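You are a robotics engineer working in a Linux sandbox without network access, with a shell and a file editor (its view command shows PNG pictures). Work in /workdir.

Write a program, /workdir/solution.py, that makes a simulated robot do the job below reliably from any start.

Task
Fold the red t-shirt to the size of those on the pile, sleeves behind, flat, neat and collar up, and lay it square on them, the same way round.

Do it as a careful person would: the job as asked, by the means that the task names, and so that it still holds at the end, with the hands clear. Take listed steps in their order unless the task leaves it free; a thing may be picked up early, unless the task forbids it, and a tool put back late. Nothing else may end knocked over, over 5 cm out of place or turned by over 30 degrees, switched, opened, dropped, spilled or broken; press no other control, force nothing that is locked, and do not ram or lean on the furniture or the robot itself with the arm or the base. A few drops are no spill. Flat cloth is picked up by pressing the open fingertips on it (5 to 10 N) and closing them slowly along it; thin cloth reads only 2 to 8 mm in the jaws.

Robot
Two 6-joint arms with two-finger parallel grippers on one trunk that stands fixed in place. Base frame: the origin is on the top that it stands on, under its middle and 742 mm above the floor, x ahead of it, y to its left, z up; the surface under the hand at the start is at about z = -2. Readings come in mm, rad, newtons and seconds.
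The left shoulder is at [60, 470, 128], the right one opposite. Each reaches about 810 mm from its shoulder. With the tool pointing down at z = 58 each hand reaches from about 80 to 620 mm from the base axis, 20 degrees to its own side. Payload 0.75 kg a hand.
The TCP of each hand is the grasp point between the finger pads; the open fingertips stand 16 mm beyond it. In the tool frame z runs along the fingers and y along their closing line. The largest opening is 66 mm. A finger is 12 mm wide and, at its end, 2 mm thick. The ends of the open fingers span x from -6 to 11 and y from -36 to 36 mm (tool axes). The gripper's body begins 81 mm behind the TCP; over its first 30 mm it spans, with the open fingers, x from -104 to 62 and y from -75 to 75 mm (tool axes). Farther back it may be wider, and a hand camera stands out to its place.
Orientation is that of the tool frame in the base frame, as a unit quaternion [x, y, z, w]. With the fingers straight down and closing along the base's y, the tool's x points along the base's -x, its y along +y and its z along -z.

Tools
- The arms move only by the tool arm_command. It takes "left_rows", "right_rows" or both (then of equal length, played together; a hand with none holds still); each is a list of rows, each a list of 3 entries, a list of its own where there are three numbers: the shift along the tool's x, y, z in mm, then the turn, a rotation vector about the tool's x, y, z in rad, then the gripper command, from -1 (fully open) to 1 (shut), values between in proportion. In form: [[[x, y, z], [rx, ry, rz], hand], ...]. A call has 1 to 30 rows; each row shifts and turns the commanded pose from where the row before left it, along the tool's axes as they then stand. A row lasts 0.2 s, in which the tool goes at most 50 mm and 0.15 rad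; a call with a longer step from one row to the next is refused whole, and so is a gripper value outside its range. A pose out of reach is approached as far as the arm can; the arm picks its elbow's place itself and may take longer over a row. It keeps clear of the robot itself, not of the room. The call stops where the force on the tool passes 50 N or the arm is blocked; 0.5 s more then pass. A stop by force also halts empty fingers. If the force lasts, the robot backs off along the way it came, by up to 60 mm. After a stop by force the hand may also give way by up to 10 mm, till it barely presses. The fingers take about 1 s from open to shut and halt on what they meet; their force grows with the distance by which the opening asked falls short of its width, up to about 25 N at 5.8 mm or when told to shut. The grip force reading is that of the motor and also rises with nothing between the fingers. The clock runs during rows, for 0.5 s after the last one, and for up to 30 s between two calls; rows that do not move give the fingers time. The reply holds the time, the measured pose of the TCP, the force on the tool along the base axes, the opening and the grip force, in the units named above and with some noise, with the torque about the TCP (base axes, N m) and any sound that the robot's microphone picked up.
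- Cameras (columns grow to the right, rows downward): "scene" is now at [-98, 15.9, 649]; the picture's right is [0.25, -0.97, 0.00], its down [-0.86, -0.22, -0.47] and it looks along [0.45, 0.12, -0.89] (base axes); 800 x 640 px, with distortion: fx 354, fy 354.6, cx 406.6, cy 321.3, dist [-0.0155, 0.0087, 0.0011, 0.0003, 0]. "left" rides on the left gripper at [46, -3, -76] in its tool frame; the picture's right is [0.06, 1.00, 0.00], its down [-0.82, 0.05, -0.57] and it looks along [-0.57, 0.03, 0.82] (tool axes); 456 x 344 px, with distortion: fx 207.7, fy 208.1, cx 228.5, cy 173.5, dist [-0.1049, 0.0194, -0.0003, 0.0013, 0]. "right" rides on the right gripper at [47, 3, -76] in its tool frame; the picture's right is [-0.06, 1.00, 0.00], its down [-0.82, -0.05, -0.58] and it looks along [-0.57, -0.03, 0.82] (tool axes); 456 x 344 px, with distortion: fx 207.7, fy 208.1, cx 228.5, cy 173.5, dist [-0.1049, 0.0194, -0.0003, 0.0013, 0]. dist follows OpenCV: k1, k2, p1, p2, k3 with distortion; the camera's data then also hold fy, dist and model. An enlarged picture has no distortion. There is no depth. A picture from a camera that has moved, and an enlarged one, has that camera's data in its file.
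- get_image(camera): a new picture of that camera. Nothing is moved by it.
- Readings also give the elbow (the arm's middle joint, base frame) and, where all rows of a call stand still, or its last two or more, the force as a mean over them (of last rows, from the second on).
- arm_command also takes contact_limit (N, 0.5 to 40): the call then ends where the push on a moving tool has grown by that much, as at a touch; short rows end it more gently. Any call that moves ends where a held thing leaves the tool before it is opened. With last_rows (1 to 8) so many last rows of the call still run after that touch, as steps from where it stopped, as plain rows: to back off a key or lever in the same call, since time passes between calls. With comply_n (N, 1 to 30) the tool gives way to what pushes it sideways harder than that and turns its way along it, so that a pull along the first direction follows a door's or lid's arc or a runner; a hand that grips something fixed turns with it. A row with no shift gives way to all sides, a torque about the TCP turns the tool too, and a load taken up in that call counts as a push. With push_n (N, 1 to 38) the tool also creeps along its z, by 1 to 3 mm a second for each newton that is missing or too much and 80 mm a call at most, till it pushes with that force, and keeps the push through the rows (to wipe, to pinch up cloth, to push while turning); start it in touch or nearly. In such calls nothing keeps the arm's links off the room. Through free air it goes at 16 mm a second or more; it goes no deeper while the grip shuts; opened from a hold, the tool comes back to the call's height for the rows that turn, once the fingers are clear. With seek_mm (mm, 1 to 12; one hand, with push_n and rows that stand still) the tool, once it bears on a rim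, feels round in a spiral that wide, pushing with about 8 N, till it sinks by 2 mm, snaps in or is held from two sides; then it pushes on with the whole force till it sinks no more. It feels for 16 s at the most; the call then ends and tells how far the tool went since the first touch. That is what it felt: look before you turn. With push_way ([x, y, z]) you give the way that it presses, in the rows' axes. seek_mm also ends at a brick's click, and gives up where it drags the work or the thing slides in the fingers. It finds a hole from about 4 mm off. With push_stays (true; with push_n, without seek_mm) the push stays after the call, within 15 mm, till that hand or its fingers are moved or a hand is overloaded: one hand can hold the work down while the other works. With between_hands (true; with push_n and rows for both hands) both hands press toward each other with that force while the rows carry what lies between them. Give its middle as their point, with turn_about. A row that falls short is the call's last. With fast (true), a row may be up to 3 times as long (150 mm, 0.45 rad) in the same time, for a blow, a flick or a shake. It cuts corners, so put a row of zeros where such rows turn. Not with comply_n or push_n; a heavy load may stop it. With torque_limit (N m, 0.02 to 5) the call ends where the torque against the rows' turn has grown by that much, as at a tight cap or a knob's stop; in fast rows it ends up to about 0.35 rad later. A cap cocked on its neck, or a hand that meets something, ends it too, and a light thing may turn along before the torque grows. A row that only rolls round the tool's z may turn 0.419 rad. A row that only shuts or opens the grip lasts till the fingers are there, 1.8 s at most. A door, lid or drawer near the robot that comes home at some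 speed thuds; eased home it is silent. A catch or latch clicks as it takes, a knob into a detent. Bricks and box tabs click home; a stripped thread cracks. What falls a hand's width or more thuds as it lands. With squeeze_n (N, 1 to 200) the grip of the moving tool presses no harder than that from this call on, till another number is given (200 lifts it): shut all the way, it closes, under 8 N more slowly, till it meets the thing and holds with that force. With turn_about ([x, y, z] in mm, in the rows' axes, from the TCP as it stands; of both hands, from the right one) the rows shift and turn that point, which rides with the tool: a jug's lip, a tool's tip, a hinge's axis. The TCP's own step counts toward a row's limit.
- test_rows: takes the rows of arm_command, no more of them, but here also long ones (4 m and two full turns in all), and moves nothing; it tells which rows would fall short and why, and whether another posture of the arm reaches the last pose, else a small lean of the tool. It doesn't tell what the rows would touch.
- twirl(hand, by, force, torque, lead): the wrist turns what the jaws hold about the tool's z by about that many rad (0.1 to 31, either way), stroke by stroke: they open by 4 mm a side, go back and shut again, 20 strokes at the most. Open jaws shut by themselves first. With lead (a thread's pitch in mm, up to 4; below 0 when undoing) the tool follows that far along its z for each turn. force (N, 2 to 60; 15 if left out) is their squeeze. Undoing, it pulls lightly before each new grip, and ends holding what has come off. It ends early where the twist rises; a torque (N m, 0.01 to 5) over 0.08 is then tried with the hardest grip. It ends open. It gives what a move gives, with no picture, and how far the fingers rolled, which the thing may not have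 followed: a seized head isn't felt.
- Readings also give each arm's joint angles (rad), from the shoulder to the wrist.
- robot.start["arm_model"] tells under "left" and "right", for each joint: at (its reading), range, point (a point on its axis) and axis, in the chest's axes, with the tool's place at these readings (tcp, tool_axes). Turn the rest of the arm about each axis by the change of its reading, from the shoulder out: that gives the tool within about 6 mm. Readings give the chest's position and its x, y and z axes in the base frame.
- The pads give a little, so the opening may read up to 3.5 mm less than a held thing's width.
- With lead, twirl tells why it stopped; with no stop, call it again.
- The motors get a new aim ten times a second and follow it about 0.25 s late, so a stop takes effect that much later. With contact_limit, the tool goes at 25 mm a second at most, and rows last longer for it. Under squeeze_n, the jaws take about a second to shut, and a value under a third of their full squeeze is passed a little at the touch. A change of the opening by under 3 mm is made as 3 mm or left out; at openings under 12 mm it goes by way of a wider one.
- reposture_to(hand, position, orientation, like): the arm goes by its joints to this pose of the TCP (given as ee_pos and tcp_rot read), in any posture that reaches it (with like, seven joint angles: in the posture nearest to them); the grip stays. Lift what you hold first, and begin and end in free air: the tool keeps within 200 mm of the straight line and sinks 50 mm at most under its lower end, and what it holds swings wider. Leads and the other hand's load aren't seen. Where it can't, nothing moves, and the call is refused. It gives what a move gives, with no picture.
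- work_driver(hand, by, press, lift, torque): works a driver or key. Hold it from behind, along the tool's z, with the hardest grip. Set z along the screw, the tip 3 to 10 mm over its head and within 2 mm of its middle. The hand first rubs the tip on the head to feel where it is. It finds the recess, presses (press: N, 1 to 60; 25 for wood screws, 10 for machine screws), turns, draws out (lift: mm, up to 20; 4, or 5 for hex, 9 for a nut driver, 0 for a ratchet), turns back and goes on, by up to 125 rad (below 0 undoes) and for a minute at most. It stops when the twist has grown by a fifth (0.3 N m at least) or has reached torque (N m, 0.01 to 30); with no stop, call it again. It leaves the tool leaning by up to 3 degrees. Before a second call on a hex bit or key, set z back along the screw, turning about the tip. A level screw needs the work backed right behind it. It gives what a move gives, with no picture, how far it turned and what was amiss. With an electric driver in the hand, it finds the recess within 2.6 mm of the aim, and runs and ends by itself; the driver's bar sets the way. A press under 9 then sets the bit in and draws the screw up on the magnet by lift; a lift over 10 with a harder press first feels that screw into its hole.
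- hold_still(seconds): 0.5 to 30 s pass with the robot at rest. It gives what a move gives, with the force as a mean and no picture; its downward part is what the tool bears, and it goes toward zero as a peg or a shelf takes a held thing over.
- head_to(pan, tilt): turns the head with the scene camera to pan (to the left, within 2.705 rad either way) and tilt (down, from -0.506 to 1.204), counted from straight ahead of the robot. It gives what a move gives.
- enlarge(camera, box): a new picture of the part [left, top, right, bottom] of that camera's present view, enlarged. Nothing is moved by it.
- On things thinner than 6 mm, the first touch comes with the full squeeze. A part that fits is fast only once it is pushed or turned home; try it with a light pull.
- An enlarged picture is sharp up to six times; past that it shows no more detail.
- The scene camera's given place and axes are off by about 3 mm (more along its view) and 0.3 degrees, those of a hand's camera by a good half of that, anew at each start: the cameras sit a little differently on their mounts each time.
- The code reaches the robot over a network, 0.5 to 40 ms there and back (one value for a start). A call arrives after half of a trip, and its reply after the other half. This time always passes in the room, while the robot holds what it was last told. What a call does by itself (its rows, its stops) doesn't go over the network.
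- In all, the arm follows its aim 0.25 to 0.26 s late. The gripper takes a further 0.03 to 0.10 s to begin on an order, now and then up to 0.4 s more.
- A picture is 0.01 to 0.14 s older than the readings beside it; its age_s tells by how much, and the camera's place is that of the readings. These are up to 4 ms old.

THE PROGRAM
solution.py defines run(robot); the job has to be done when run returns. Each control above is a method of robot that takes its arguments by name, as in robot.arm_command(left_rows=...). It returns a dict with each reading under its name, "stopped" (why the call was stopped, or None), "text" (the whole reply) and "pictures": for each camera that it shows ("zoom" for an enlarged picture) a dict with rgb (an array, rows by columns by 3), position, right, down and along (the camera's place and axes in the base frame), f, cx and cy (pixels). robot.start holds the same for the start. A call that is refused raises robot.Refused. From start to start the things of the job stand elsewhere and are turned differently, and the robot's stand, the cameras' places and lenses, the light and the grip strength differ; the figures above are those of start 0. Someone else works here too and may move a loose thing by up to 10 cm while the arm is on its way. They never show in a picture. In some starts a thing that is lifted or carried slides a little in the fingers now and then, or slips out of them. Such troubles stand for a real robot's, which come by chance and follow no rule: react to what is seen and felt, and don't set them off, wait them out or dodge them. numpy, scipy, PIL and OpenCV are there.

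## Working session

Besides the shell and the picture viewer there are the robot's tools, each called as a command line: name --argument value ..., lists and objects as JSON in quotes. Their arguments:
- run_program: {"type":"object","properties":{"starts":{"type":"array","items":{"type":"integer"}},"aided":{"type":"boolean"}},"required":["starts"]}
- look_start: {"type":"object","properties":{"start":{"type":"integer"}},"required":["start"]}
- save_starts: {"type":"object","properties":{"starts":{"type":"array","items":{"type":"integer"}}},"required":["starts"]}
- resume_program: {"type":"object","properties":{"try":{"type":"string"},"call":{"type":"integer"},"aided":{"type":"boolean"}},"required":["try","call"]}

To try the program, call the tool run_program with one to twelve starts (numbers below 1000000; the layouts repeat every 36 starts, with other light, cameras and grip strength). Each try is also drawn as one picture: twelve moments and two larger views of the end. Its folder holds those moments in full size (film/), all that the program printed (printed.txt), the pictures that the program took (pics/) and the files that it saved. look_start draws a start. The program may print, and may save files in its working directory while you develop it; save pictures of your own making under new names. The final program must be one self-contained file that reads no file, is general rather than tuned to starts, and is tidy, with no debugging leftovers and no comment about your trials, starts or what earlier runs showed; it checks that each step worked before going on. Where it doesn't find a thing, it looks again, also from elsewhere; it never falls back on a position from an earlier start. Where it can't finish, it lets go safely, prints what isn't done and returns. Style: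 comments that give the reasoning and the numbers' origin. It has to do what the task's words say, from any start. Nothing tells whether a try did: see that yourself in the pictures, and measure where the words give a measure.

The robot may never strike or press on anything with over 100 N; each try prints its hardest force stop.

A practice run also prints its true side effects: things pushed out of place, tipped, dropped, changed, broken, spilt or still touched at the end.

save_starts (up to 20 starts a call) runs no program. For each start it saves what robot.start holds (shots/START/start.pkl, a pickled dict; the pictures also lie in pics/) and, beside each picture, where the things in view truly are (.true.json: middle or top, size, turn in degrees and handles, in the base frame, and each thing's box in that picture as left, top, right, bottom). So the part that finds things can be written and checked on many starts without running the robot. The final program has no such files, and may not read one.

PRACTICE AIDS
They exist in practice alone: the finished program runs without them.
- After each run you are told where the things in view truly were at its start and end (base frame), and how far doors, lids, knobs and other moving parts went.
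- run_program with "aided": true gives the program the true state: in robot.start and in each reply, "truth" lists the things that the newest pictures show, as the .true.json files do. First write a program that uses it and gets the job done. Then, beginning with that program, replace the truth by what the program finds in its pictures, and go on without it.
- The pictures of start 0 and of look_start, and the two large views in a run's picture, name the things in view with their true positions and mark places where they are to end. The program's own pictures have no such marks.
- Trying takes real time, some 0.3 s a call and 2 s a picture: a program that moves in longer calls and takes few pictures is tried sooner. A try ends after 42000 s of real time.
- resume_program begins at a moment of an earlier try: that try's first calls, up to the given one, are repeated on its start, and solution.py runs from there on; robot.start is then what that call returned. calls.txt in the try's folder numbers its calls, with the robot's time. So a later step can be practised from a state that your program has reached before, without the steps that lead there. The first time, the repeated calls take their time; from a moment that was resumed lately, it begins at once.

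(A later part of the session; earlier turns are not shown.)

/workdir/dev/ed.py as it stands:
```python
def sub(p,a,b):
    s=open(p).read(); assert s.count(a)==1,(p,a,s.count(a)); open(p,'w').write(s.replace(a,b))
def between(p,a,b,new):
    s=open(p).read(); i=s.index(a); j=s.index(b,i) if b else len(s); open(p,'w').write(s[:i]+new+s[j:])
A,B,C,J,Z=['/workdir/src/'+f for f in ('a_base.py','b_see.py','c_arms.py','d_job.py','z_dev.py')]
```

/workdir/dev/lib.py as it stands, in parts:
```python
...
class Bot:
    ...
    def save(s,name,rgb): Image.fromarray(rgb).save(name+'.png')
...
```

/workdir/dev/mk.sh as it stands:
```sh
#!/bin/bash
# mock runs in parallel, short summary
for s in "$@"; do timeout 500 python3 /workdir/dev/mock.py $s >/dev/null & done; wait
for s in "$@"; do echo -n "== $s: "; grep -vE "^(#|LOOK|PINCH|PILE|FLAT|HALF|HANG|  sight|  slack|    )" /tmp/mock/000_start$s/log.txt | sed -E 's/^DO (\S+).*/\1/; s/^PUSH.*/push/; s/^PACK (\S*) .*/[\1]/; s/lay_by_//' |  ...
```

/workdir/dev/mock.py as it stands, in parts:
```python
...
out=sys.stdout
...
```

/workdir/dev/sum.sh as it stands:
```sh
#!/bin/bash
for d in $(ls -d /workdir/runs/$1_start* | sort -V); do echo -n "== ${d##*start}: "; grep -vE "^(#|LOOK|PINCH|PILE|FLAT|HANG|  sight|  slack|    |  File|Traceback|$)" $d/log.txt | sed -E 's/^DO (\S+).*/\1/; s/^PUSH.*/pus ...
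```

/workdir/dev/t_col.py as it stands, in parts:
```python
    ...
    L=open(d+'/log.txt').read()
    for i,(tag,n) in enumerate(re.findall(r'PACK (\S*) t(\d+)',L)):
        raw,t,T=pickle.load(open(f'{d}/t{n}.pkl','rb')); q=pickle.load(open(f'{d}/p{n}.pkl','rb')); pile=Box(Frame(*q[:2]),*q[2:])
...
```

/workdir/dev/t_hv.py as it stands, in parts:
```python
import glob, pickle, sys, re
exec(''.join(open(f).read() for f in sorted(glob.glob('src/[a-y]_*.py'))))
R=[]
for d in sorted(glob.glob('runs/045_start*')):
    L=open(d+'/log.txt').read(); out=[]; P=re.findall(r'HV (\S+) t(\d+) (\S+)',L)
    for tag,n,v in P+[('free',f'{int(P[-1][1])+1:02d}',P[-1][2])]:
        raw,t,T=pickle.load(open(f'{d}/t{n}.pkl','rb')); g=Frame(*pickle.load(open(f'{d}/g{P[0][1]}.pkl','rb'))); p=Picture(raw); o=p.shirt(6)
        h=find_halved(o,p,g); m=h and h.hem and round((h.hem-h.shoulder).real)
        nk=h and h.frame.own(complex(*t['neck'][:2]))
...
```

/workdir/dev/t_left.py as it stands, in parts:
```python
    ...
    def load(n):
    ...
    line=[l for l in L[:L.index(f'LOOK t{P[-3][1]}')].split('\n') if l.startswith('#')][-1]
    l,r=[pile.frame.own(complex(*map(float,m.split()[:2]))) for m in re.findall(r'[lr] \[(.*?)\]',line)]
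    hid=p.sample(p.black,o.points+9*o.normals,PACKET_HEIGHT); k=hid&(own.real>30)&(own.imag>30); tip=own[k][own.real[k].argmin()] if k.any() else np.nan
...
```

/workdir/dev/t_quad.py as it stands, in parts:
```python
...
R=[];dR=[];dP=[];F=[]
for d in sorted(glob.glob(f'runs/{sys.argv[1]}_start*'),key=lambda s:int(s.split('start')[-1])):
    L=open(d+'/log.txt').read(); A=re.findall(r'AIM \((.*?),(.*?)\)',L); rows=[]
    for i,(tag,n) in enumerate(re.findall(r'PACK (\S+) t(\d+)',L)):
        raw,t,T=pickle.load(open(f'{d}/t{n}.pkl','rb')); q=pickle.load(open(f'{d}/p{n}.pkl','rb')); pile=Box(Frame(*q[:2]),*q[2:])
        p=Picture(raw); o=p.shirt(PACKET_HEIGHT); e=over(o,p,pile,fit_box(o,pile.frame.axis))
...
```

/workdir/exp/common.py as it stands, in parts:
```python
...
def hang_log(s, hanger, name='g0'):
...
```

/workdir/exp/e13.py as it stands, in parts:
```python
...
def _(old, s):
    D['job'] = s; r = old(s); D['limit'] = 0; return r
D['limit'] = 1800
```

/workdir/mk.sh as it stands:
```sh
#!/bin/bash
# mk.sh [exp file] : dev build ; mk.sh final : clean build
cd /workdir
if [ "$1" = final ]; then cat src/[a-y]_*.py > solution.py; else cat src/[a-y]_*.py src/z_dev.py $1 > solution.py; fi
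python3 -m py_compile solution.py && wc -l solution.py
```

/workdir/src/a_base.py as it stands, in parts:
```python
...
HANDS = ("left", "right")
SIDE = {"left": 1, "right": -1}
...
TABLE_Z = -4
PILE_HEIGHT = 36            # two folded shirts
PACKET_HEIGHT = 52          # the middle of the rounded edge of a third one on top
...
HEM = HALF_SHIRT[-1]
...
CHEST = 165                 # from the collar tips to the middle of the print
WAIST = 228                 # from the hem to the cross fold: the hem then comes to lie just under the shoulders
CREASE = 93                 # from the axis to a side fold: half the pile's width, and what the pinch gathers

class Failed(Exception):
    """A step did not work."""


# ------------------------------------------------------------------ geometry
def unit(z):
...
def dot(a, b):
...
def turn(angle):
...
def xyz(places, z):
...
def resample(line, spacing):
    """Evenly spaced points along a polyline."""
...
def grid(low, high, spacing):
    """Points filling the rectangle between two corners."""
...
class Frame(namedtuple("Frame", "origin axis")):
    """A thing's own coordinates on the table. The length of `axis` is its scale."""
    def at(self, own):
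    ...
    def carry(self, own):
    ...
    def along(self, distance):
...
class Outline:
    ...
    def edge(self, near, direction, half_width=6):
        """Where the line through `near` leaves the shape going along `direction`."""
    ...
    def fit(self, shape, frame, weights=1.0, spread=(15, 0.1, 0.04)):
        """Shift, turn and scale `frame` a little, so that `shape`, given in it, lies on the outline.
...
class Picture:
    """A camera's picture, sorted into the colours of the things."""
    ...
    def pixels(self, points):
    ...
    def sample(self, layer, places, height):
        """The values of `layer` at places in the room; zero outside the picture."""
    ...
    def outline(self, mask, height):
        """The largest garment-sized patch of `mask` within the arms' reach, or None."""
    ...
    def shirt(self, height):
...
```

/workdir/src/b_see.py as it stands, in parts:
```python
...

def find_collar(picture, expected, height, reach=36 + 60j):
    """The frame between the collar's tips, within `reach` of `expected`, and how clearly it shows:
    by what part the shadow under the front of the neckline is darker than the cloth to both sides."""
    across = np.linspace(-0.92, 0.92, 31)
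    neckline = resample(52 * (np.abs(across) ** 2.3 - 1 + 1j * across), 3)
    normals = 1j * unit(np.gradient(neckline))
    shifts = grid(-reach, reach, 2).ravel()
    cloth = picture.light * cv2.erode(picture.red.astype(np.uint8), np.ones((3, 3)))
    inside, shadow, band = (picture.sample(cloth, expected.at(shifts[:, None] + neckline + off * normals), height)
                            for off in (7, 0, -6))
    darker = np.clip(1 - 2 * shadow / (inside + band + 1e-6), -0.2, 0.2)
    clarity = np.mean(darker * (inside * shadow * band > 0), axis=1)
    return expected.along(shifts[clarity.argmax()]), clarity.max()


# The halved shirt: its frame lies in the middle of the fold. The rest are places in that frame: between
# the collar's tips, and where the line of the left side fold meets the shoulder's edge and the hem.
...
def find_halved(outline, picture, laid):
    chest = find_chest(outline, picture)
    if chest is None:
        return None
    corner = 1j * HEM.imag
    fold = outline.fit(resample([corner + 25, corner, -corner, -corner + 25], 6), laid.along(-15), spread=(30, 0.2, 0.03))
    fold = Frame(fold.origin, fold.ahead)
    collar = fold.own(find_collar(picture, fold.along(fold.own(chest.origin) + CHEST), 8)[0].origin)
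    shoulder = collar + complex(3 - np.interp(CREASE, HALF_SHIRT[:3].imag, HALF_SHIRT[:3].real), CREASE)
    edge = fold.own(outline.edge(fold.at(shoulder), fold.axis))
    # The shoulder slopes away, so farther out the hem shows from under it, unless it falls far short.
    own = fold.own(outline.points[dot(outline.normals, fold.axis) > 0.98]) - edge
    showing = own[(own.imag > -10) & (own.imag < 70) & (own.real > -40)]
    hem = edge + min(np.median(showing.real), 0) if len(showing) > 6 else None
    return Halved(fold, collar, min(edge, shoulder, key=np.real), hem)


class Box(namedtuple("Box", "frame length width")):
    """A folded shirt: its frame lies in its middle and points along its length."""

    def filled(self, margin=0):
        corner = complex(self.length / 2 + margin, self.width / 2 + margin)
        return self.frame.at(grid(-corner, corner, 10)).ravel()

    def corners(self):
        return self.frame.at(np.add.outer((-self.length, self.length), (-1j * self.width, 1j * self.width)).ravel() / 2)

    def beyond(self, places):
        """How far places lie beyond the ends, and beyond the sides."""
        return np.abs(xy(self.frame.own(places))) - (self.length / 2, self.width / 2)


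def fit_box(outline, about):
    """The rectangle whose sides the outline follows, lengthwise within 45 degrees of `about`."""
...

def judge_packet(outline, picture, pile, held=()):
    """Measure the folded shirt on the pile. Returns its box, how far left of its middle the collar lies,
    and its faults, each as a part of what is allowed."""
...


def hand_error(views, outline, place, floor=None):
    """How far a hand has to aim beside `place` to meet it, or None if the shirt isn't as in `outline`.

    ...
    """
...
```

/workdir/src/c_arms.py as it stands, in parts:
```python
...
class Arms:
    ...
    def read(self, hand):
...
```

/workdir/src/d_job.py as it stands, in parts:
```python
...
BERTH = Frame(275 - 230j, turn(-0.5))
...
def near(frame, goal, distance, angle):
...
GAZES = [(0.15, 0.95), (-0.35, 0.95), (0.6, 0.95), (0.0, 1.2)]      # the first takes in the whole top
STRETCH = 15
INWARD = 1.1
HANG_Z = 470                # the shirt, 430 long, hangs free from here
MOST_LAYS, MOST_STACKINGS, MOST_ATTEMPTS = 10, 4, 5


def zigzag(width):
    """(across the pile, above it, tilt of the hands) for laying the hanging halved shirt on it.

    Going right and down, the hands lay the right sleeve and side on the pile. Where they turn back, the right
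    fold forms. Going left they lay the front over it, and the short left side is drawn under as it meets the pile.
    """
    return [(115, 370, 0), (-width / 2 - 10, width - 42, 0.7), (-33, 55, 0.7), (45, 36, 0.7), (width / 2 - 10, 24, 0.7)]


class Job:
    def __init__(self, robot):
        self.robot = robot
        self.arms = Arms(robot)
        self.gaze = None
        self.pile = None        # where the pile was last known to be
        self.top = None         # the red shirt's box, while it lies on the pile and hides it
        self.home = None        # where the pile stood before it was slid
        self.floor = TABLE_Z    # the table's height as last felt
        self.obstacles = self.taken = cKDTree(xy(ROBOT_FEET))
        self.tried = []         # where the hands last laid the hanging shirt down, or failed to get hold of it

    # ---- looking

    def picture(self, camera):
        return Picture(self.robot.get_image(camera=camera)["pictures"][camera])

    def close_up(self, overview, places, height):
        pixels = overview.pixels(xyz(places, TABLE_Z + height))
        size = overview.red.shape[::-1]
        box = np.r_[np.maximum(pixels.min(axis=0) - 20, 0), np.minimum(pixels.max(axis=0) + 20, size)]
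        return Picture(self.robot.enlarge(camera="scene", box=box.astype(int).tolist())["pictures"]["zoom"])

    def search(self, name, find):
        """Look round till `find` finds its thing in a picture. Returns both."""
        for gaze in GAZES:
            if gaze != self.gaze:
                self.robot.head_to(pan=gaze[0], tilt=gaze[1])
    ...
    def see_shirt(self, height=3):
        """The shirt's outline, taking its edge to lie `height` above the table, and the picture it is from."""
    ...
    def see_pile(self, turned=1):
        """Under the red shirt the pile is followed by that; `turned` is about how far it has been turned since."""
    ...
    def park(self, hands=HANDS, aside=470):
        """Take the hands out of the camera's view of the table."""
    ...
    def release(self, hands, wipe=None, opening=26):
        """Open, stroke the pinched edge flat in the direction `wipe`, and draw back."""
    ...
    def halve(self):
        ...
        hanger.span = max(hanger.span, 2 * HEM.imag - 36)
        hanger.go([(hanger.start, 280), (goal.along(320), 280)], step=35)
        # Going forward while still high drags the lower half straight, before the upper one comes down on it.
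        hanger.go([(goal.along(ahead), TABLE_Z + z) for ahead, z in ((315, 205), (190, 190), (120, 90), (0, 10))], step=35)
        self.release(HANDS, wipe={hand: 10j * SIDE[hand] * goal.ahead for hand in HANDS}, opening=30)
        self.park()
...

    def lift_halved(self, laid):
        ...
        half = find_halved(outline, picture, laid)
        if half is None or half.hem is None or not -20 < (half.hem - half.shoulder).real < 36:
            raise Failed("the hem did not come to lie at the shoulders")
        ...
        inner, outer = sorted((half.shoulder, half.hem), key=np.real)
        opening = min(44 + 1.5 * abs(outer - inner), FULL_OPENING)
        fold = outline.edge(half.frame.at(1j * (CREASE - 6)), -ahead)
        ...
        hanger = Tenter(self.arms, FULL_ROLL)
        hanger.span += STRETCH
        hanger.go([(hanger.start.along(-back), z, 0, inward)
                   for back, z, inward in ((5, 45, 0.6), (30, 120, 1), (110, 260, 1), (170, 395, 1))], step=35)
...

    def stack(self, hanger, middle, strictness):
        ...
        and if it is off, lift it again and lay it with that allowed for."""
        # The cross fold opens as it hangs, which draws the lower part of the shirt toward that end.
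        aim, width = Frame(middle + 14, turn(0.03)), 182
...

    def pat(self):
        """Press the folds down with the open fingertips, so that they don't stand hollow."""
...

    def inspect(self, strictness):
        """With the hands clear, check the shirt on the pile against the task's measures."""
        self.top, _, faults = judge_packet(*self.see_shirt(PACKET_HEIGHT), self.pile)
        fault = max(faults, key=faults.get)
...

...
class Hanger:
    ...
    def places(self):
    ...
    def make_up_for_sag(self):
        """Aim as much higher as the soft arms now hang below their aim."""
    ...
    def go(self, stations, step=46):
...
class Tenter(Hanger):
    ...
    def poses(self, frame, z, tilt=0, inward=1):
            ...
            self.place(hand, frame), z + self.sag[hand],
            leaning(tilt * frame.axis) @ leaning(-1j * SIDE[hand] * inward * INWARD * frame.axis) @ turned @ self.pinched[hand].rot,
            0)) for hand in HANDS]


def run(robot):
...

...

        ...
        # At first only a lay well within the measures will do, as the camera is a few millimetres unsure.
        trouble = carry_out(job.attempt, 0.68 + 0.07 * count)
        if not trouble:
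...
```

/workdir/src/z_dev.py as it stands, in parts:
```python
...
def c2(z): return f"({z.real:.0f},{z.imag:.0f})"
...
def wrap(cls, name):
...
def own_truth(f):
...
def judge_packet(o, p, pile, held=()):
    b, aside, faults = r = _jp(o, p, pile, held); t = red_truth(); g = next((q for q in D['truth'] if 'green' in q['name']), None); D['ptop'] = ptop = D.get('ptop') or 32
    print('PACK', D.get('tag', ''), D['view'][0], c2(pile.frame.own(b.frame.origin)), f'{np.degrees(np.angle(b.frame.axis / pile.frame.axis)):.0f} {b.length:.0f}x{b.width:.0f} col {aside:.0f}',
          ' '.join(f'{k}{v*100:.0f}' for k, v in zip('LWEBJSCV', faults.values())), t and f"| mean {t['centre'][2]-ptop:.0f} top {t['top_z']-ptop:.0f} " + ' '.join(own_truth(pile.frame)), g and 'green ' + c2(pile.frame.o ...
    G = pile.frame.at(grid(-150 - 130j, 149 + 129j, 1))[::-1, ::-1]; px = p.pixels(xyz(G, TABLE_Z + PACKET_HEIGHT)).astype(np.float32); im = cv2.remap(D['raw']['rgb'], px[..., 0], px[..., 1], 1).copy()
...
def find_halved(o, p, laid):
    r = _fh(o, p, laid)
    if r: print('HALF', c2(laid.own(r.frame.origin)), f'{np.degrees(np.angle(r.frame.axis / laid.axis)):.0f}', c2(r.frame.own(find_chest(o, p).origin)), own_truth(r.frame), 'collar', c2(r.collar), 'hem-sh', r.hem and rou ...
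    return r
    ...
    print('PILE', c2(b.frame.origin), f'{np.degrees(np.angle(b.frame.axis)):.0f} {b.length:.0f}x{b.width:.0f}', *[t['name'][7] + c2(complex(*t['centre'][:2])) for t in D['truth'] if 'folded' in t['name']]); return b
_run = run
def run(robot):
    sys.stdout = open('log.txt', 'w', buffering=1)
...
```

View /workdir/v/m.png

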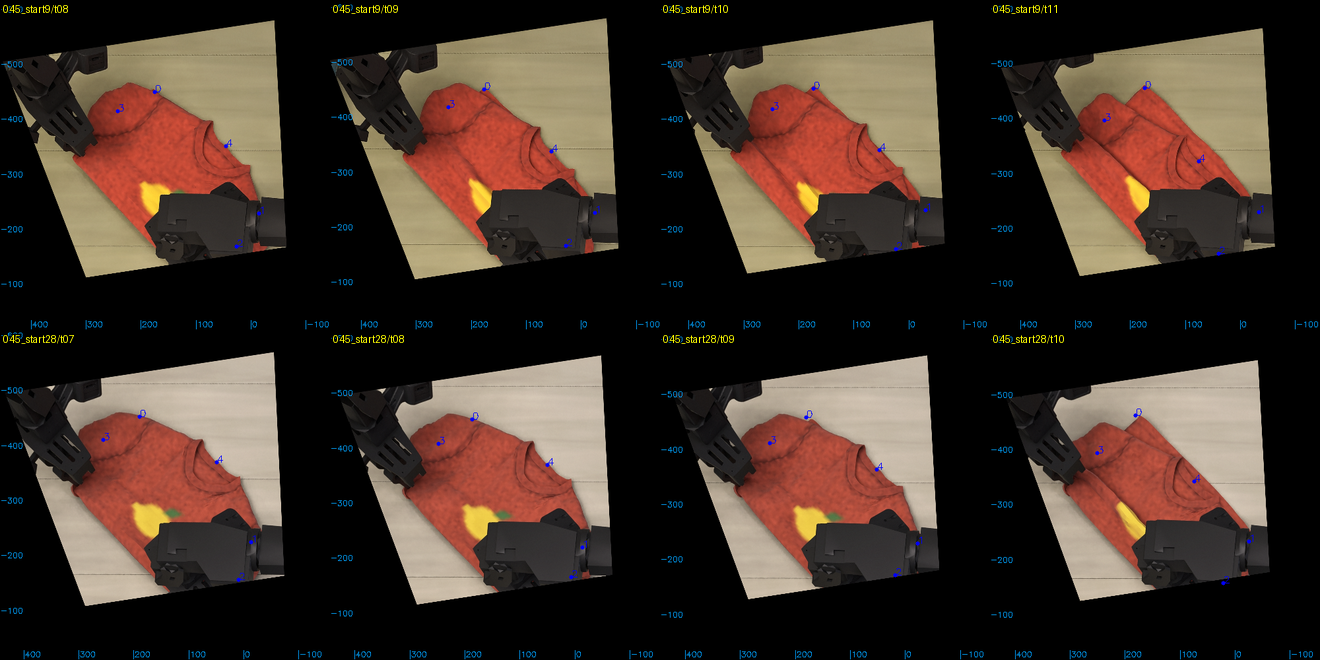

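```bash
cd /workdir && cp -r src src_v045 && python3 - <<'E'
exec(open('dev/ed.py').read())
between(A,'WAIST = 228','\n\n\nclass Failed','''WAIST = 232                 # from the hem to the halving pinch; the fold forms about 20 nearer the hem
LEAD = 18                   # of the hem beyond the halved shirt's shoulders: it then ends just short of the collar's tips
CREASE = 87                 # from the axis to a side fold: about half the pile's width''')
between(B,'# The halved shirt: its frame','    shoulder = collar + complex(','''# The halved shirt: its frame lies in the middle of the fold. Then come two places in that frame: between the
# collar's tips, and where the line of the left side fold meets the shoulder's edge. The hem lies `lead` beyond that.
Halved = namedtuple("Halved", "frame collar shoulder lead")


def find_halved(outline, picture, laid):
    corner = 1j * HEM.imag
    fold = outline.fit(resample([corner + 25, corner, -corner, -corner + 25], 6), laid.along(-20), spread=(30, 0.2, 0.03))
    fold = Frame(fold.origin, fold.ahead)
    collar = fold.own(find_collar(picture, fold.along(HEM.real / 2 + 8), 8, 34 + 34j)[0].origin)
''')
between(B,'    hem = edge + min(np.median(showing.real), 0)','\n\n\nclass Box','''    hem = edge + (min(np.median(showing.real), 0) if len(showing) > 6 else -20)
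    shoulder = min(edge, shoulder, key=np.real)
    return Halved(fold, collar, shoulder, (hem - shoulder).real)''')
between(B,'    def corners(self):\n        return self.frame.at(np.add.outer','    def beyond(','')
between(B,'def judge_packet(','def hand_error(','''# The folded shirt is gauged against the pile at both ends of each side, going round from the left shoulder.
OUTWARD = np.repeat([1, -1j, -1, 1j], 2)
ENDWARD = OUTWARD * np.tile([1j, -1j], 4)
FLUSH = np.array([7, 5, 3, 3, 1, 1, 3, 3])          # what the gauges read on a twin of the pile's shirts
SETTLING = np.array([-12, -1, 6, 5, 6, 12, -3, 1])  # how they change as the shirt is let go and patted flat

Packet = namedtuple("Packet", "box overhangs aside faults")


def judge_packet(outline, picture, pile, held=()):
    """Measure the folded shirt on the pile, which may still be `held` at two places: how far it stands out at
    each gauge, how far left of its middle the collar lies, and its faults, each as a part of what is allowed."""
    box = fit_box(outline, pile.frame.axis)
    own, middle = pile.frame.own(outline.points), pile.frame.own(box.frame.origin)
    reach = [dot(own, out)[dot(own - middle, end) > 45].max(initial=0) for out, end in zip(OUTWARD, ENDWARD)]
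    overhangs = reach - np.abs(dot(complex(pile.length, pile.width) / 2, OUTWARD)) - FLUSH + SETTLING * bool(held)
    collar_end, right, fold_end, left = sides = overhangs.reshape(4, 2)
    collar, clarity = find_collar(picture, box.frame.along(box.length / 2), PACKET_HEIGHT + 8, 36 + 60j)
    aside = box.frame.own(collar.origin).imag
    # What stands higher than the rest seems farther from the camera than it is.
    nearer = outline.points - 14 * unit(outline.points - complex(*picture.position[:2]))
    jutting = np.minimum(box.beyond(outline.points).max(axis=1), box.beyond(nearer).max(axis=1))
    for place in held:      # the fingers draw out a tuft, which sinks back when they let go
        jutting[np.abs(outline.points - place) < 75] -= 15
    around = box.filled(60)
    bare = box.beyond(around[picture.sample(picture.green, around, PILE_HEIGHT - 10)]).max(axis=1)
    return Packet(box, overhangs, aside, {
        "its length is wrong": abs(collar_end.max() + fold_end.max()) / 25,
        "its width is wrong": abs(right.max() + left.max()) / 25,
        "its edges are off the pile's": np.abs(overhangs).max() / 25,
        "it lies askew": np.abs(np.diff(sides)).max() / 25,
        "it leaves the pile bare": np.sort(np.r_[bare, np.zeros(4)])[-4] / 25,
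        "something sticks out": jutting.max() / 15,
        "it is not square": (1 - outline.area / (box.length * box.width)) / (0.22 if held else 0.15),
        "its collar is not in the middle": abs(aside) / 28,
        "its collar does not show": (0.05 / max(clarity, 0.035)) ** 2})


''')
sub(B,'def find_collar(picture, expected, height, reach=36 + 60j):','def find_collar(picture, expected, height, reach):')
between(J,'STRETCH = 15','class Job:','''HANG_Z = 470                # the shirt, 430 long, hangs free from here
MOST_LAYS, MOST_HALVINGS, MOST_STACKINGS, MOST_ATTEMPTS = 10, 3, 7, 5


def trail(pull):
    """(ahead of the fold's place, above the table, tilt of the hands) for laying the shirt down halved.

    Going on while still high drags the hem's half straight before the other one comes down on it. Tilting the
    hands lets it hang lower. Each brings the hem about 18 mm farther out, and each is one unit of `pull`.
    """
    drag, tilt = min(pull, 1), 0.7 * max(pull - 1, 0)
    return [(260 + 60 * drag, 280, tilt), (260 + 55 * drag, 240 - 35 * drag, tilt), (205 - 15 * drag, 190, tilt),
            (120, 105 - 15 * drag, 0.7 * tilt), (0, 10, 0)]


class Zigzag(namedtuple("Zigzag", "along aside angle width sweep")):
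    """The hands' way for laying the hanging halved shirt on the pile, relative to that.

    Going right and down, they drag the right sleeve and side onto the pile. Where they turn back, the right fold
    forms. Going left they lay the front over it, and the short left side is drawn under as it meets the pile.
    The hanging shirt bends toward its cross fold, so the hands come in from `sweep` nearer the collar's end.
    """

    def frame(self, pile):
        return pile.frame.carry(Frame(complex(self.along, self.aside), turn(self.angle)))

    def stations(self):
        """(place, height above the pile, tilt of the hands)"""
        left = 0.5j * self.width
        return [(self.sweep + 160j, 345, 0), (0.3 * self.sweep + 4j - left, self.width + 5, 0.3),
                (0.15 * self.sweep + 9j - left, self.width - 55, 0.5), (-33j, 55, 0.7), (40j, 36, 0.7), (left - 13j, 24, 0.7)]

    def amended(self, packet):
        """The way that best undoes the overhangs which this one gave. Part of them is chance, so not in full."""
        effects = np.array([OUTWARD.real, OUTWARD.imag, 70 * dot(1j * ENDWARD, OUTWARD), np.abs(OUTWARD.imag) / 2,
                            (0, 0.1, 0, -0.06, -0.26, 0, 0, 0)])
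        weighted = effects / np.array([9, 6, 4, 5, 5, 7, 4, 4]) ** 2        # each gauge's scatter
        stiffness = np.diag(1 / np.array([20, 20, 0.06, 20, 40]) ** 2)      # how far each is likely to be off
        # Moving the right fold by a few mm brings the collar nearer to the middle.
        wanted = np.clip(2 - packet.aside / 3, 0, 5) * np.abs(OUTWARD.imag)
        change = np.linalg.solve(weighted @ effects.T + stiffness, weighted @ (wanted - packet.overhangs))
        return Zigzag(*np.clip(self + 0.8 * change, (-50, -40, -0.2, 155, -40), (50, 40, 0.2, 205, 100)))


''')
between(J,'        hanger.go([(hanger.start, 280), (goal.along(320), 280)], step=35)','        self.release(HANDS, wipe={hand: 10j * SIDE[hand] * goal.ahead','''        rise, pull = [(hanger.start, 280)], 1
        for count in range(MOST_HALVINGS):
            hanger.go(rise + [(goal.along(ahead), TABLE_Z + z, tilt) for ahead, z, tilt in trail(pull)], step=35)
            miss = find_halved(*self.see_shirt(6), goal).lead - LEAD
            if abs(miss) < 8 + 3 * count or miss > 0 == pull:
                break
            # The fold gets slacker with each lay, which adds about 4 mm.
            rise, pull = [(goal.along(110), 120), (goal.along(230), 260)], np.clip(pull - (miss + 4) / 18, 0, 2.3)
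''')
sub(J,"or miss > 0 == pull:","or (miss > 0 and pull == 0):")
between(J,'        if half is None or half.hem is None','        opening = min(44','''        if abs(half.lead - LEAD) > 19:
            raise Failed("the hem did not come to lie at the shoulders")
        ahead = half.frame.ahead
        inner, outer = half.shoulder + np.sort((0, half.lead))
''')
sub(J,"        hanger.span += STRETCH\n","        hanger.span += 15       # what the pinches have gathered\n")
between(J,'        # The cross fold opens as it hangs, which draws','    def pat(self):','''        way = Zigzag(middle + 14, 0, 0, self.pile.width + 5, 45)
        for count in range(MOST_STACKINGS):
            pile = self.see_pile()
            if not near(pile.frame, BERTH, 45, 0.4):
                fault = "the pile has been moved"
                break
            frame = way.frame(pile)
            self.cross_pile(hanger, frame, way.stations(), 30)
            packet = judge_packet(*self.see_shirt(PACKET_HEIGHT), pile, hanger.places())
            fault = max(packet.faults, key=packet.faults.get)
            if packet.faults[fault] < strictness + 0.05 * count:
                self.top = packet.box
                self.release(HANDS, wipe={hand: -14 * SIDE[hand] * frame.ahead for hand in HANDS}, opening=18)
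                self.park(aside=560)
                return
            self.cross_pile(hanger, frame, [(20j, 120, 0.5), (0j, 240, 0.2), (70j, 370, 0), (270j, 370, 0)], 46)
            if packet.faults[fault] > 3:
                break       # a layer is not in the pinch and hangs out
            way = way.amended(packet)
        hanger.go([(hanger.start.along(-back), TABLE_Z + z) for back, z in ((230, 330), (130, 190), (0, 15))])
        self.release(HANDS, opening=36)
        raise Failed(f"the shirt would not lie neatly: {fault}")

    def cross_pile(self, hanger, frame, stations, step):
        for place, height, tilt in stations:
            eased = 0.96 if height < 30 else 1      # a taut crease would spring back when it is let go
            hanger.go([(frame.carry(Frame(place, eased * 1j)), self.floor + PILE_HEIGHT + height, -tilt)], step)
            hanger.make_up_for_sag()

''')
sub(J,"self.top, _, faults = judge_packet(","self.top, _, _, faults = judge_packet(")
sub(J,"inward * INWARD * frame.axis","1.1 * inward * frame.axis")
sub(Z,"b, aside, faults = r = _jp","b, ov, aside, faults = r = _jp")
sub(Z,"col {aside:.0f}',","col {aside:.0f}', ov.round().astype(int).tolist(),")
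sub(Z,"'LWEBJSCV'","'LWEABJSCV'")
between(Z,"    if r: print('HALF'","    return r\n@wrap(Job, 'see_pile')","    print('HALF', c2(laid.own(r.frame.origin)), f'{np.degrees(np.angle(r.frame.axis / laid.axis)):.0f}', own_truth(r.frame), 'collar', c2(r.collar), 'hem-sh', round(r.lead))\n")
sub(Z,"_run = run\n","""@wrap(Zigzag, 'frame')
def _(old, s, pile):
    print('WAY', [round(float(v), 2 if i == 2 else None) for i, v in enumerate(s)]); return old(s, pile)
_run = run
""")
sub('dev/sum.sh','HANG|','HANG|WAY|'); sub('dev/mk.sh','HANG|','HANG|WAY|')
E
sed -i 's/m=h and h.hem and round((h.hem-h.shoulder).real)/m=round(h.lead)/' dev/t_hv.py; python3 dev/t_hv.py
cat > dev/t_judge.py <<'E'
import glob, pickle, sys, re
exec(''.join(open(f).read() for f in sorted(glob.glob('src/[a-y]_*.py'))))
for d in sorted(glob.glob(f'runs/{sys.argv[1]}_start*'),key=lambda s:int(s.split('start')[-1])):
    L=open(d+'/log.txt').read(); out=[]
    for tag,n in re.findall(r'PACK (\S*) t(\d+)',L):
        raw,t,T=pickle.load(open(f'{d}/t{n}.pkl','rb')); q=pickle.load(open(f'{d}/p{n}.pkl','rb')); pile=Box(Frame(*q[:2]),*q[2:]); p=Picture(raw); o=p.shirt(PACKET_HEIGHT)
        line=[l for l in L[:L.index(f'LOOK t{n}')].split('\n') if l.startswith('#')][-1]
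        held=[complex(*map(float,m.split()[:2])) for m in re.findall(r'[lr] \[(.*?)\]',line)] if tag not in('rel','pat','free') else ()
        k=judge_packet(o,p,pile,held); v=list(k.faults.values()); i=np.argsort(v)[::-1]
        out.append(f"{tag}:"+''.join(f"{'LWEABJSCV'[j]}{v[j]*100:.0f}" for j in i[:3]))
    print(d[14:].ljust(3),' '.join(out))
E
python3 dev/t_judge.py 045
```

```text
1    9>6 c21,6 |   0>10 c26,7 | -11>22 c23,7 | -27>33 c26,7 |  -6>17 c24,6 |  -6>17 c25,6
10  20>4 c8,-3 |  17>6 c10,-5 |  21>2 c10,-1 |  11>8 c14,-3 |  11>6 c16,-0
11  28>-6 c3,6 |  24>-9 c9,7 |  11>1 c8,6 | -19>33 c11,2 |   9>6 c8,6 |   9>3 c10,6
13  33>-15 c10,1 |  25>-9 c13,0 |  24>-15 c15,2 |  -0>14 c13,-3 |  -0>16 c14,-2
14 -18>29 c6,4 | -24>33 c7,5 | -22>31 c5,4 | -39>45 c7,3 | -28>50 c-6,-8 | -28>38 c7,4
2   -6>16 c14,16 | -19>26 c16,10 | -14>23 c14,13 | -36>38 c22,6 | -23>29 c17,10 | -23>31 c16,8
24  22>-8 c11,-0 |  21>-5 c12,-2 |  13>6 c10,-1 | -10>32 c9,-3 |   8>13 c10,-1 |   8>13 c12,-1
28  46>-5 c-3,-11 |  44>-20 c9,1 |  29>-14 c16,3 |  -5>28 c5,-10 |  -5>18 c16,1
5   28>-2 c-4,-0 |  24>-20 c11,12 |  18>2 c-2,-4 | -14>19 c19,8 |  -2>8 c17,10 |  -2>8 c17,9
6   -0>10 c22,3 | -14>22 c25,2 | -10>19 c22,4 | -28>36 c24,3 | -14>25 c22,3 | -14>26 c22,2
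7    5>7 c12,7 |  -1>27 c-0,-7 |  -5>19 c12,6 | -27>38 c13,5 |  -4>19 c11,6 |  -4>20 c11,5
9   28>-16 c9,1 |  11>3 c10,-3 |   9>5 c9,-1 | -21>35 c13,1 |   8>7 c8,1 |   8>7 c9,1
[-0.79981578 13.96217734] 5.255143988251954
1   -20:W69E64J63 60:W63V56A55 20:W88E68A63 rel:W83C64E54 pat:W109E65A46
2   60:W103A83E82 20:E151W135A112 -20:E155A149W112 rel:E137L121A112 pat:E143C114L110
5   60:L144E107A91 20:L175E89W66 -20:L166E118W70 rel:L146E99W57 pat:L159E128W68
6   20:A132E119L117 -20:A93L90W87 60:L189A188E138 rel:L132E121A92 pat:L96W92E89
7   -20:E106A71B66 60:A97E78V60 20:E105A75W69 rel:W56V45E41 pat:W61E52V36
9   20:E68W66L61 -20:L152J127E115 60:L96W80J73 rel:E85L84W63 pat:L100E79W78
10  -20:L256J211E173 60:L202E154J135 20:L189E124J117 rel:L156E106W95 pat:L146E118W109
11  60:A81E75L74 20:L138E104W73 -20:L206E154J106 rel:L178E138A97 pat:L176E143A91
13  -20:E156W137L133 60:J174W168E133 20:W187L138J131 rel:W166L130E127 pat:W150E144L118
14  
24  20:E86L72J46 -20:E127L127A55 60:L58C57E49 rel:V42C36E32 pat:C43L41A40
28  -20:E223A178L166 60:J188A182W129 20:A147E136W133 rel:L131W131A124 pat:W128E123A111
```

```bash
cd /workdir && cat > dev/t_hc.py <<'E'
import glob, pickle, sys, re
from PIL import Image
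exec(''.join(open(f).read() for f in sorted(glob.glob('src/[a-y]_*.py'))))
ims=[]
across = np.linspace(-0.92, 0.92, 31); nl = resample(52 * (np.abs(across) ** 2.3 - 1 + 1j * across), 3); nn = 1j * unit(np.gradient(nl))
for s,k in ((7,0),(7,1),(28,0),(28,3),(5,0),(5,1),(14,3),(14,4),(1,1),(6,1),(24,2),(13,3)):
    d=f'runs/045_start{s}'; L=open(d+'/log.txt').read(); P=re.findall(r'HV (\S+) t(\d+) (\S+)',L); n=P[k][1]
    raw,t,T=pickle.load(open(f'{d}/t{n}.pkl','rb')); g=Frame(*pickle.load(open(f'{d}/g{P[0][1]}.pkl','rb'))); p=Picture(raw); o=p.shirt(6)
    h=find_halved(o,p,g); F=h.frame.along(h.collar)
    print(s,k,[int(100*p.sample(p.light,F.at(nl+off*nn),8).mean()/p.sample(p.light,F.at(nl-30*nn),8).mean()) for off in range(-22,12,2)])
    G=F.at(grid(-90-100j,29.5+129.5j,.6))[::-1,::-1]; px=p.pixels(xyz(G,TABLE_Z+8)).astype(np.float32); im=cv2.remap(raw['rgb'],px[...,0],px[...,1],1).copy()
    for q in list(nl[::3])+[h.shoulder-h.collar]: cv2.circle(im,(int((129.5-q.imag)/.6),int((29.5-q.real)/.6)),1,(0,255,255),-1)
    ims.append(im)
Image.fromarray(np.vstack([np.hstack(ims[i:i+4]) for i in range(0,len(ims),4)])).save('v/m.png')
E
python3 dev/t_hc.py
```

```text
7 0 [88, 86, 86, 86, 84, 83, 81, 79, 78, 74, 68, 62, 72, 77, 76, 76, 75]
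7 1 [102, 100, 98, 100, 102, 101, 102, 103, 102, 100, 93, 89, 90, 97, 104, 104, 102]
28 0 [98, 97, 97, 96, 97, 97, 96, 97, 97, 95, 89, 81, 79, 89, 97, 98, 99]
28 3 [106, 104, 103, 102, 104, 104, 104, 103, 103, 102, 93, 87, 90, 98, 101, 99, 95]
5 0 [96, 95, 95, 97, 96, 96, 95, 95, 95, 92, 84, 78, 85, 85, 90, 95, 97]
5 1 [99, 98, 95, 93, 91, 91, 90, 88, 83, 80, 75, 69, 79, 86, 87, 91, 91]
14 3 [95, 97, 97, 97, 96, 97, 98, 97, 92, 85, 80, 77, 86, 96, 97, 97, 96]
14 4 [97, 94, 92, 92, 93, 94, 94, 95, 95, 92, 83, 81, 85, 93, 98, 98, 100]
1 1 [94, 91, 87, 85, 84, 84, 82, 82, 80, 75, 67, 61, 62, 72, 77, 77, 77]
6 1 [98, 97, 93, 93, 93, 95, 95, 95, 93, 90, 83, 75, 80, 89, 102, 103, 101]
24 2 [90, 91, 92, 91, 91, 91, 92, 91, 89, 85, 77, 69, 74, 92, 92, 92, 92]
13 3 [88, 87, 89, 90, 92, 92, 91, 91, 90, 85, 79, 70, 74, 90, 91, 91, 90]
```

View /workdir/v/m.png

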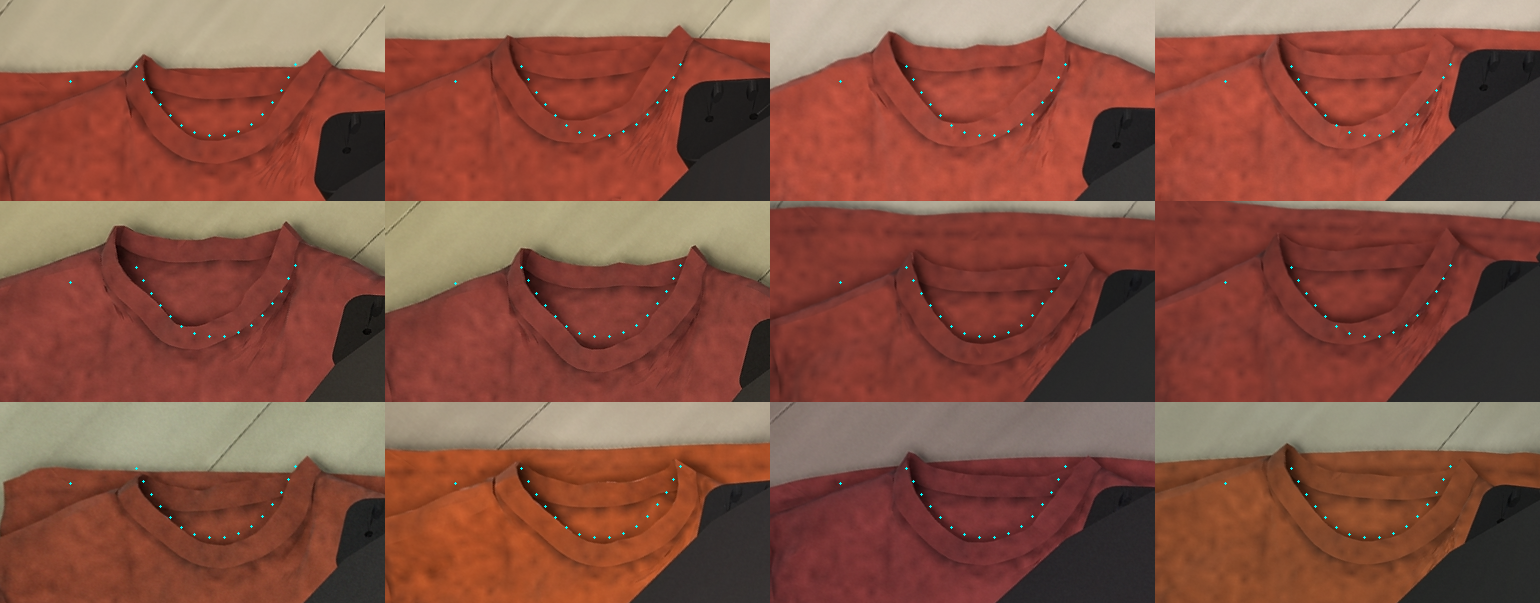

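```bash
cd /workdir && cat > /tmp/fc.py <<'E'
import os
V=os.environ['V']
def find_collar(picture, expected, height, reach=36+60j):
    across = np.linspace(-0.92, 0.92, 31)
    shifts = grid(-reach, reach, 2).ravel()
    cloth = picture.light * cv2.erode(picture.red.astype(np.uint8), np.ones((3, 3)))
    best=(None,-1)
    for depth,hw in ([(62,58)] if V in 'abe' else list(product((50,62),(50,58))) if V=='c' else [(62,58),(48,58),(66,48)]):
        neckline = resample(depth * (np.abs(across) ** 2.1 - 1) + 1j * hw* across, 3)
        normals = 1j * unit(np.gradient(neckline))
        S = np.array([picture.sample(cloth, expected.at(shifts[:, None] + neckline + off * normals), height) for off in ((10,7,2,-2,-7,-10) if V!='e' else (11,6,2,-2,-6,-11))])
        ok=np.min(S,axis=0)>0
        inner,band,outer=S[:2].min(0),S[2:4].mean(0)+1e-6,S[4:].min(0)
        c=(np.clip(1-inner/band,-.2,.2)+np.clip(1-outer/band,-.2,.2))/2 if V!='b' else np.clip(1-np.maximum(inner,outer)/band,-.2,.2)
        clarity = (c*ok).mean(axis=1)
        if clarity.max()>best[1]: best=expected.along(shifts[clarity.argmax()]), clarity.max()
    return best
E
cat > dev/t_hv2.py <<'E'
import glob, pickle, sys, re
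exec(''.join(open(f).read() for f in sorted(glob.glob('src/[a-y]_*.py'))))
if len(sys.argv)>1: exec(open(sys.argv[1]).read())
R=[];W=[]
for d in sorted(glob.glob('runs/045_start*')):
    L=open(d+'/log.txt').read(); out=[]; P=re.findall(r'HV (\S+) t(\d+) (\S+)',L)
    for tag,n,v in P+[('free',f'{int(P[-1][1])+1:02d}',P[-1][2])]:
        raw,t,T=pickle.load(open(f'{d}/t{n}.pkl','rb')); g=Frame(*pickle.load(open(f'{d}/g{P[0][1]}.pkl','rb'))); p=Picture(raw); o=p.shirt(6)
        h=find_halved(o,p,g); out.append(h.collar-h.frame.own(complex(*t['neck'][:2]))); R.append((float(v),h.lead,out[-1].real,out[-1].imag))
    W+=list(np.abs(np.array(out)-complex(np.median(np.real(out)),np.median(np.imag(out)))))
R=np.array(R); k=np.polyfit(*R.T[:2],1); print(k.round(2),np.std(np.polyval(k,R[:,0])-R[:,1]).round(1),R[:,2:].mean(0).round(),R[:,2:].std(0).round(1),'outl',sum(w>8 for w in W))
E
for v in a b c d e; do (echo "$v $(V=$v python3 dev/t_hv2.py /tmp/fc.py) || $(V=$v python3 dev/t_col.py 038,044,045 24 /tmp/fc.py)") & done; wait
```

```text
e [-0.83 14.72] 3.5 [11.  5.] [5.3 4. ] outl 1 || 91 v err median 5.0 sd 9.1 >15: 6 u 4.0 11.7 clarity [0.058 0.066 0.081]
b [-0.84 14.51] 3.7 [12.  4.] [5.4 4.1] outl 0 || 91 v err median 2.0 sd 11.9 >15: 12 u 12.0 14.6 clarity [0.008 0.017 0.038]
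a [-0.84 14.46] 3.7 [12.  4.] [5.6 4. ] outl 0 || 91 v err median 5.0 sd 9.4 >15: 8 u 4.0 12.2 clarity [0.052 0.06  0.077]
d [-0.78 20.23] 7.1 [6. 4.] [6.7 4.2] outl 11 || 91 v err median 3.0 sd 10.4 >15: 12 u 2.0 13.2 clarity [0.058 0.066 0.086]
c [-0.79 21.01] 6.4 [5. 4.] [6.8 4.3] outl 11 || 91 v err median 3.0 sd 10.4 >15: 17 u 0.0 11.6 clarity [0.059 0.067 0.089]
```

```bash
cd /workdir && python3 - <<'E'
exec(open('dev/ed.py').read())
between(B,'def find_collar(','# The halved shirt: its frame','''def find_collar(picture, expected, height, reach):
    """The frame between the collar's tips, within `reach` of `expected`, and how clearly it shows:
    by what part the shadows to both sides of its front band, which is 14 wide, are darker than that."""
    across = np.linspace(-0.92, 0.92, 31)
    neckline = resample(62 * (np.abs(across) ** 2.1 - 1) + 58j * across, 3)
    normals = 1j * unit(np.gradient(neckline))
    shifts = grid(-reach, reach, 2).ravel()
    cloth = picture.light * cv2.erode(picture.red.astype(np.uint8), np.ones((3, 3)))
    light = np.array([picture.sample(cloth, expected.at(shifts[:, None] + neckline + off * normals), height)
                      for off in (10, 7, 2, -2, -7, -10)])
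    shadows, band = np.minimum(light[[0, 4]], light[[1, 5]]), light[2:4].mean(axis=0) + 1e-6
    clarity = np.mean(np.clip(1 - shadows / band, -0.2, 0.2) * light.all(axis=0), axis=(0, 2))
    return expected.along(shifts[clarity.argmax()]), clarity.max()


''')
sub(B,"complex(3 - np.interp(CREASE","complex(-np.interp(CREASE")
sub(B,'(0.05 / max(clarity, 0.035)) ** 2','(0.045 / max(clarity, 0.03)) ** 2')
sub(J,"0.68 + 0.07 * count","0.62 + 0.06 * count")
E
cat > exp/e14.py <<'E'
D['limit'] = 3300
@wrap(Job, 'stack')
def _(old, s, hg, *a):
    hang_log(s, hg); old(s, hg, *a); D['limit'] = 1e9
@wrap(Job, 'pat')
def _(old, s):
    old(s); D['limit'] = 3300
E
python3 dev/t_judge.py 045 | cut -c1-120 | head -3; ./mk.sh "exp/common.py exp/e14.py" && N=30 bash dev/mk.sh 0 29 5; BAD=30 bash dev/mk.sh 3; grep -E "^(WAY|PACK)" /tmp/mock/000_start3/log.txt | cut -c1-150
```

```text
1   -20:W69E64J63 60:C64W63A55 20:W88E68A63 rel:W83C64E54 pat:W109E65A46
2   60:W103A83E82 20:E151W135A112 -20:E155A149W112 rel:E137L121A112 pat:E143L110W107
5   60:L144E107A91 20:L175E89W66 -20:L166E118W70 rel:L146E99W57 pat:L159E128W68
1696 solution.py
== 0: push corners hem halve [] Traceback (most recent call last):   File "solution.py", line 1659, in run   File "solution.py", line 1519, in run   File "solution.py", line 1512, in carry_out   File "solution.py", line 1420, in attempt   File "solution.py", line 1563, in w   File "solution.py", line 1693, in _   File "solution.py", line 1309, in stack   File "solution.py", line 1625, in judge_packet AttributeError: 'Box' object has no attribute 'corners' 
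== 29: push corners hem halve [] Traceback (most recent call last):   File "solution.py", line 1659, in run   File "solution.py", line 1519, in run   File "solution.py", line 1512, in carry_out   File "solution.py", line 1420, in attempt   File "solution.py", line 1563, in w   File "solution.py", line 1693, in _   File "solution.py", line 1309, in stack   File "solution.py", line 1625, in judge_packet AttributeError: 'Box' object has no attribute 'corners' 
== 5: push corners hem halve [] Traceback (most recent call last):   File "solution.py", line 1659, in run   File "solution.py", line 1519, in run   File "solution.py", line 1512, in carry_out   File "solution.py", line 1420, in attempt   File "solution.py", line 1563, in w   File "solution.py", line 1693, in _   File "solution.py", line 1309, in stack   File "solution.py", line 1625, in judge_packet AttributeError: 'Box' object has no attribute 'corners' 
== 3: push corners hem halve [] Traceback (most recent call last):   File "solution.py", line 1659, in run   File "solution.py", line 1519, in run   File "solution.py", line 1512, in carry_out   File "solution.py", line 1420, in attempt   File "solution.py", line 1563, in w   File "solution.py", line 1693, in _   File "solution.py", line 1309, in stack   File "solution.py", line 1625, in judge_packet AttributeError: 'Box' object has no attribute 'corners' 
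WAY [-3, 0, 0.0, 184, 45]
PACK  t10 (-27,-21) 0 219x183 col 12 [-16, -30, 26, 26, 34, 41, -24, -21] L98 W22 E164 A55 B68 J93 S-2 C43 V60 None None
```

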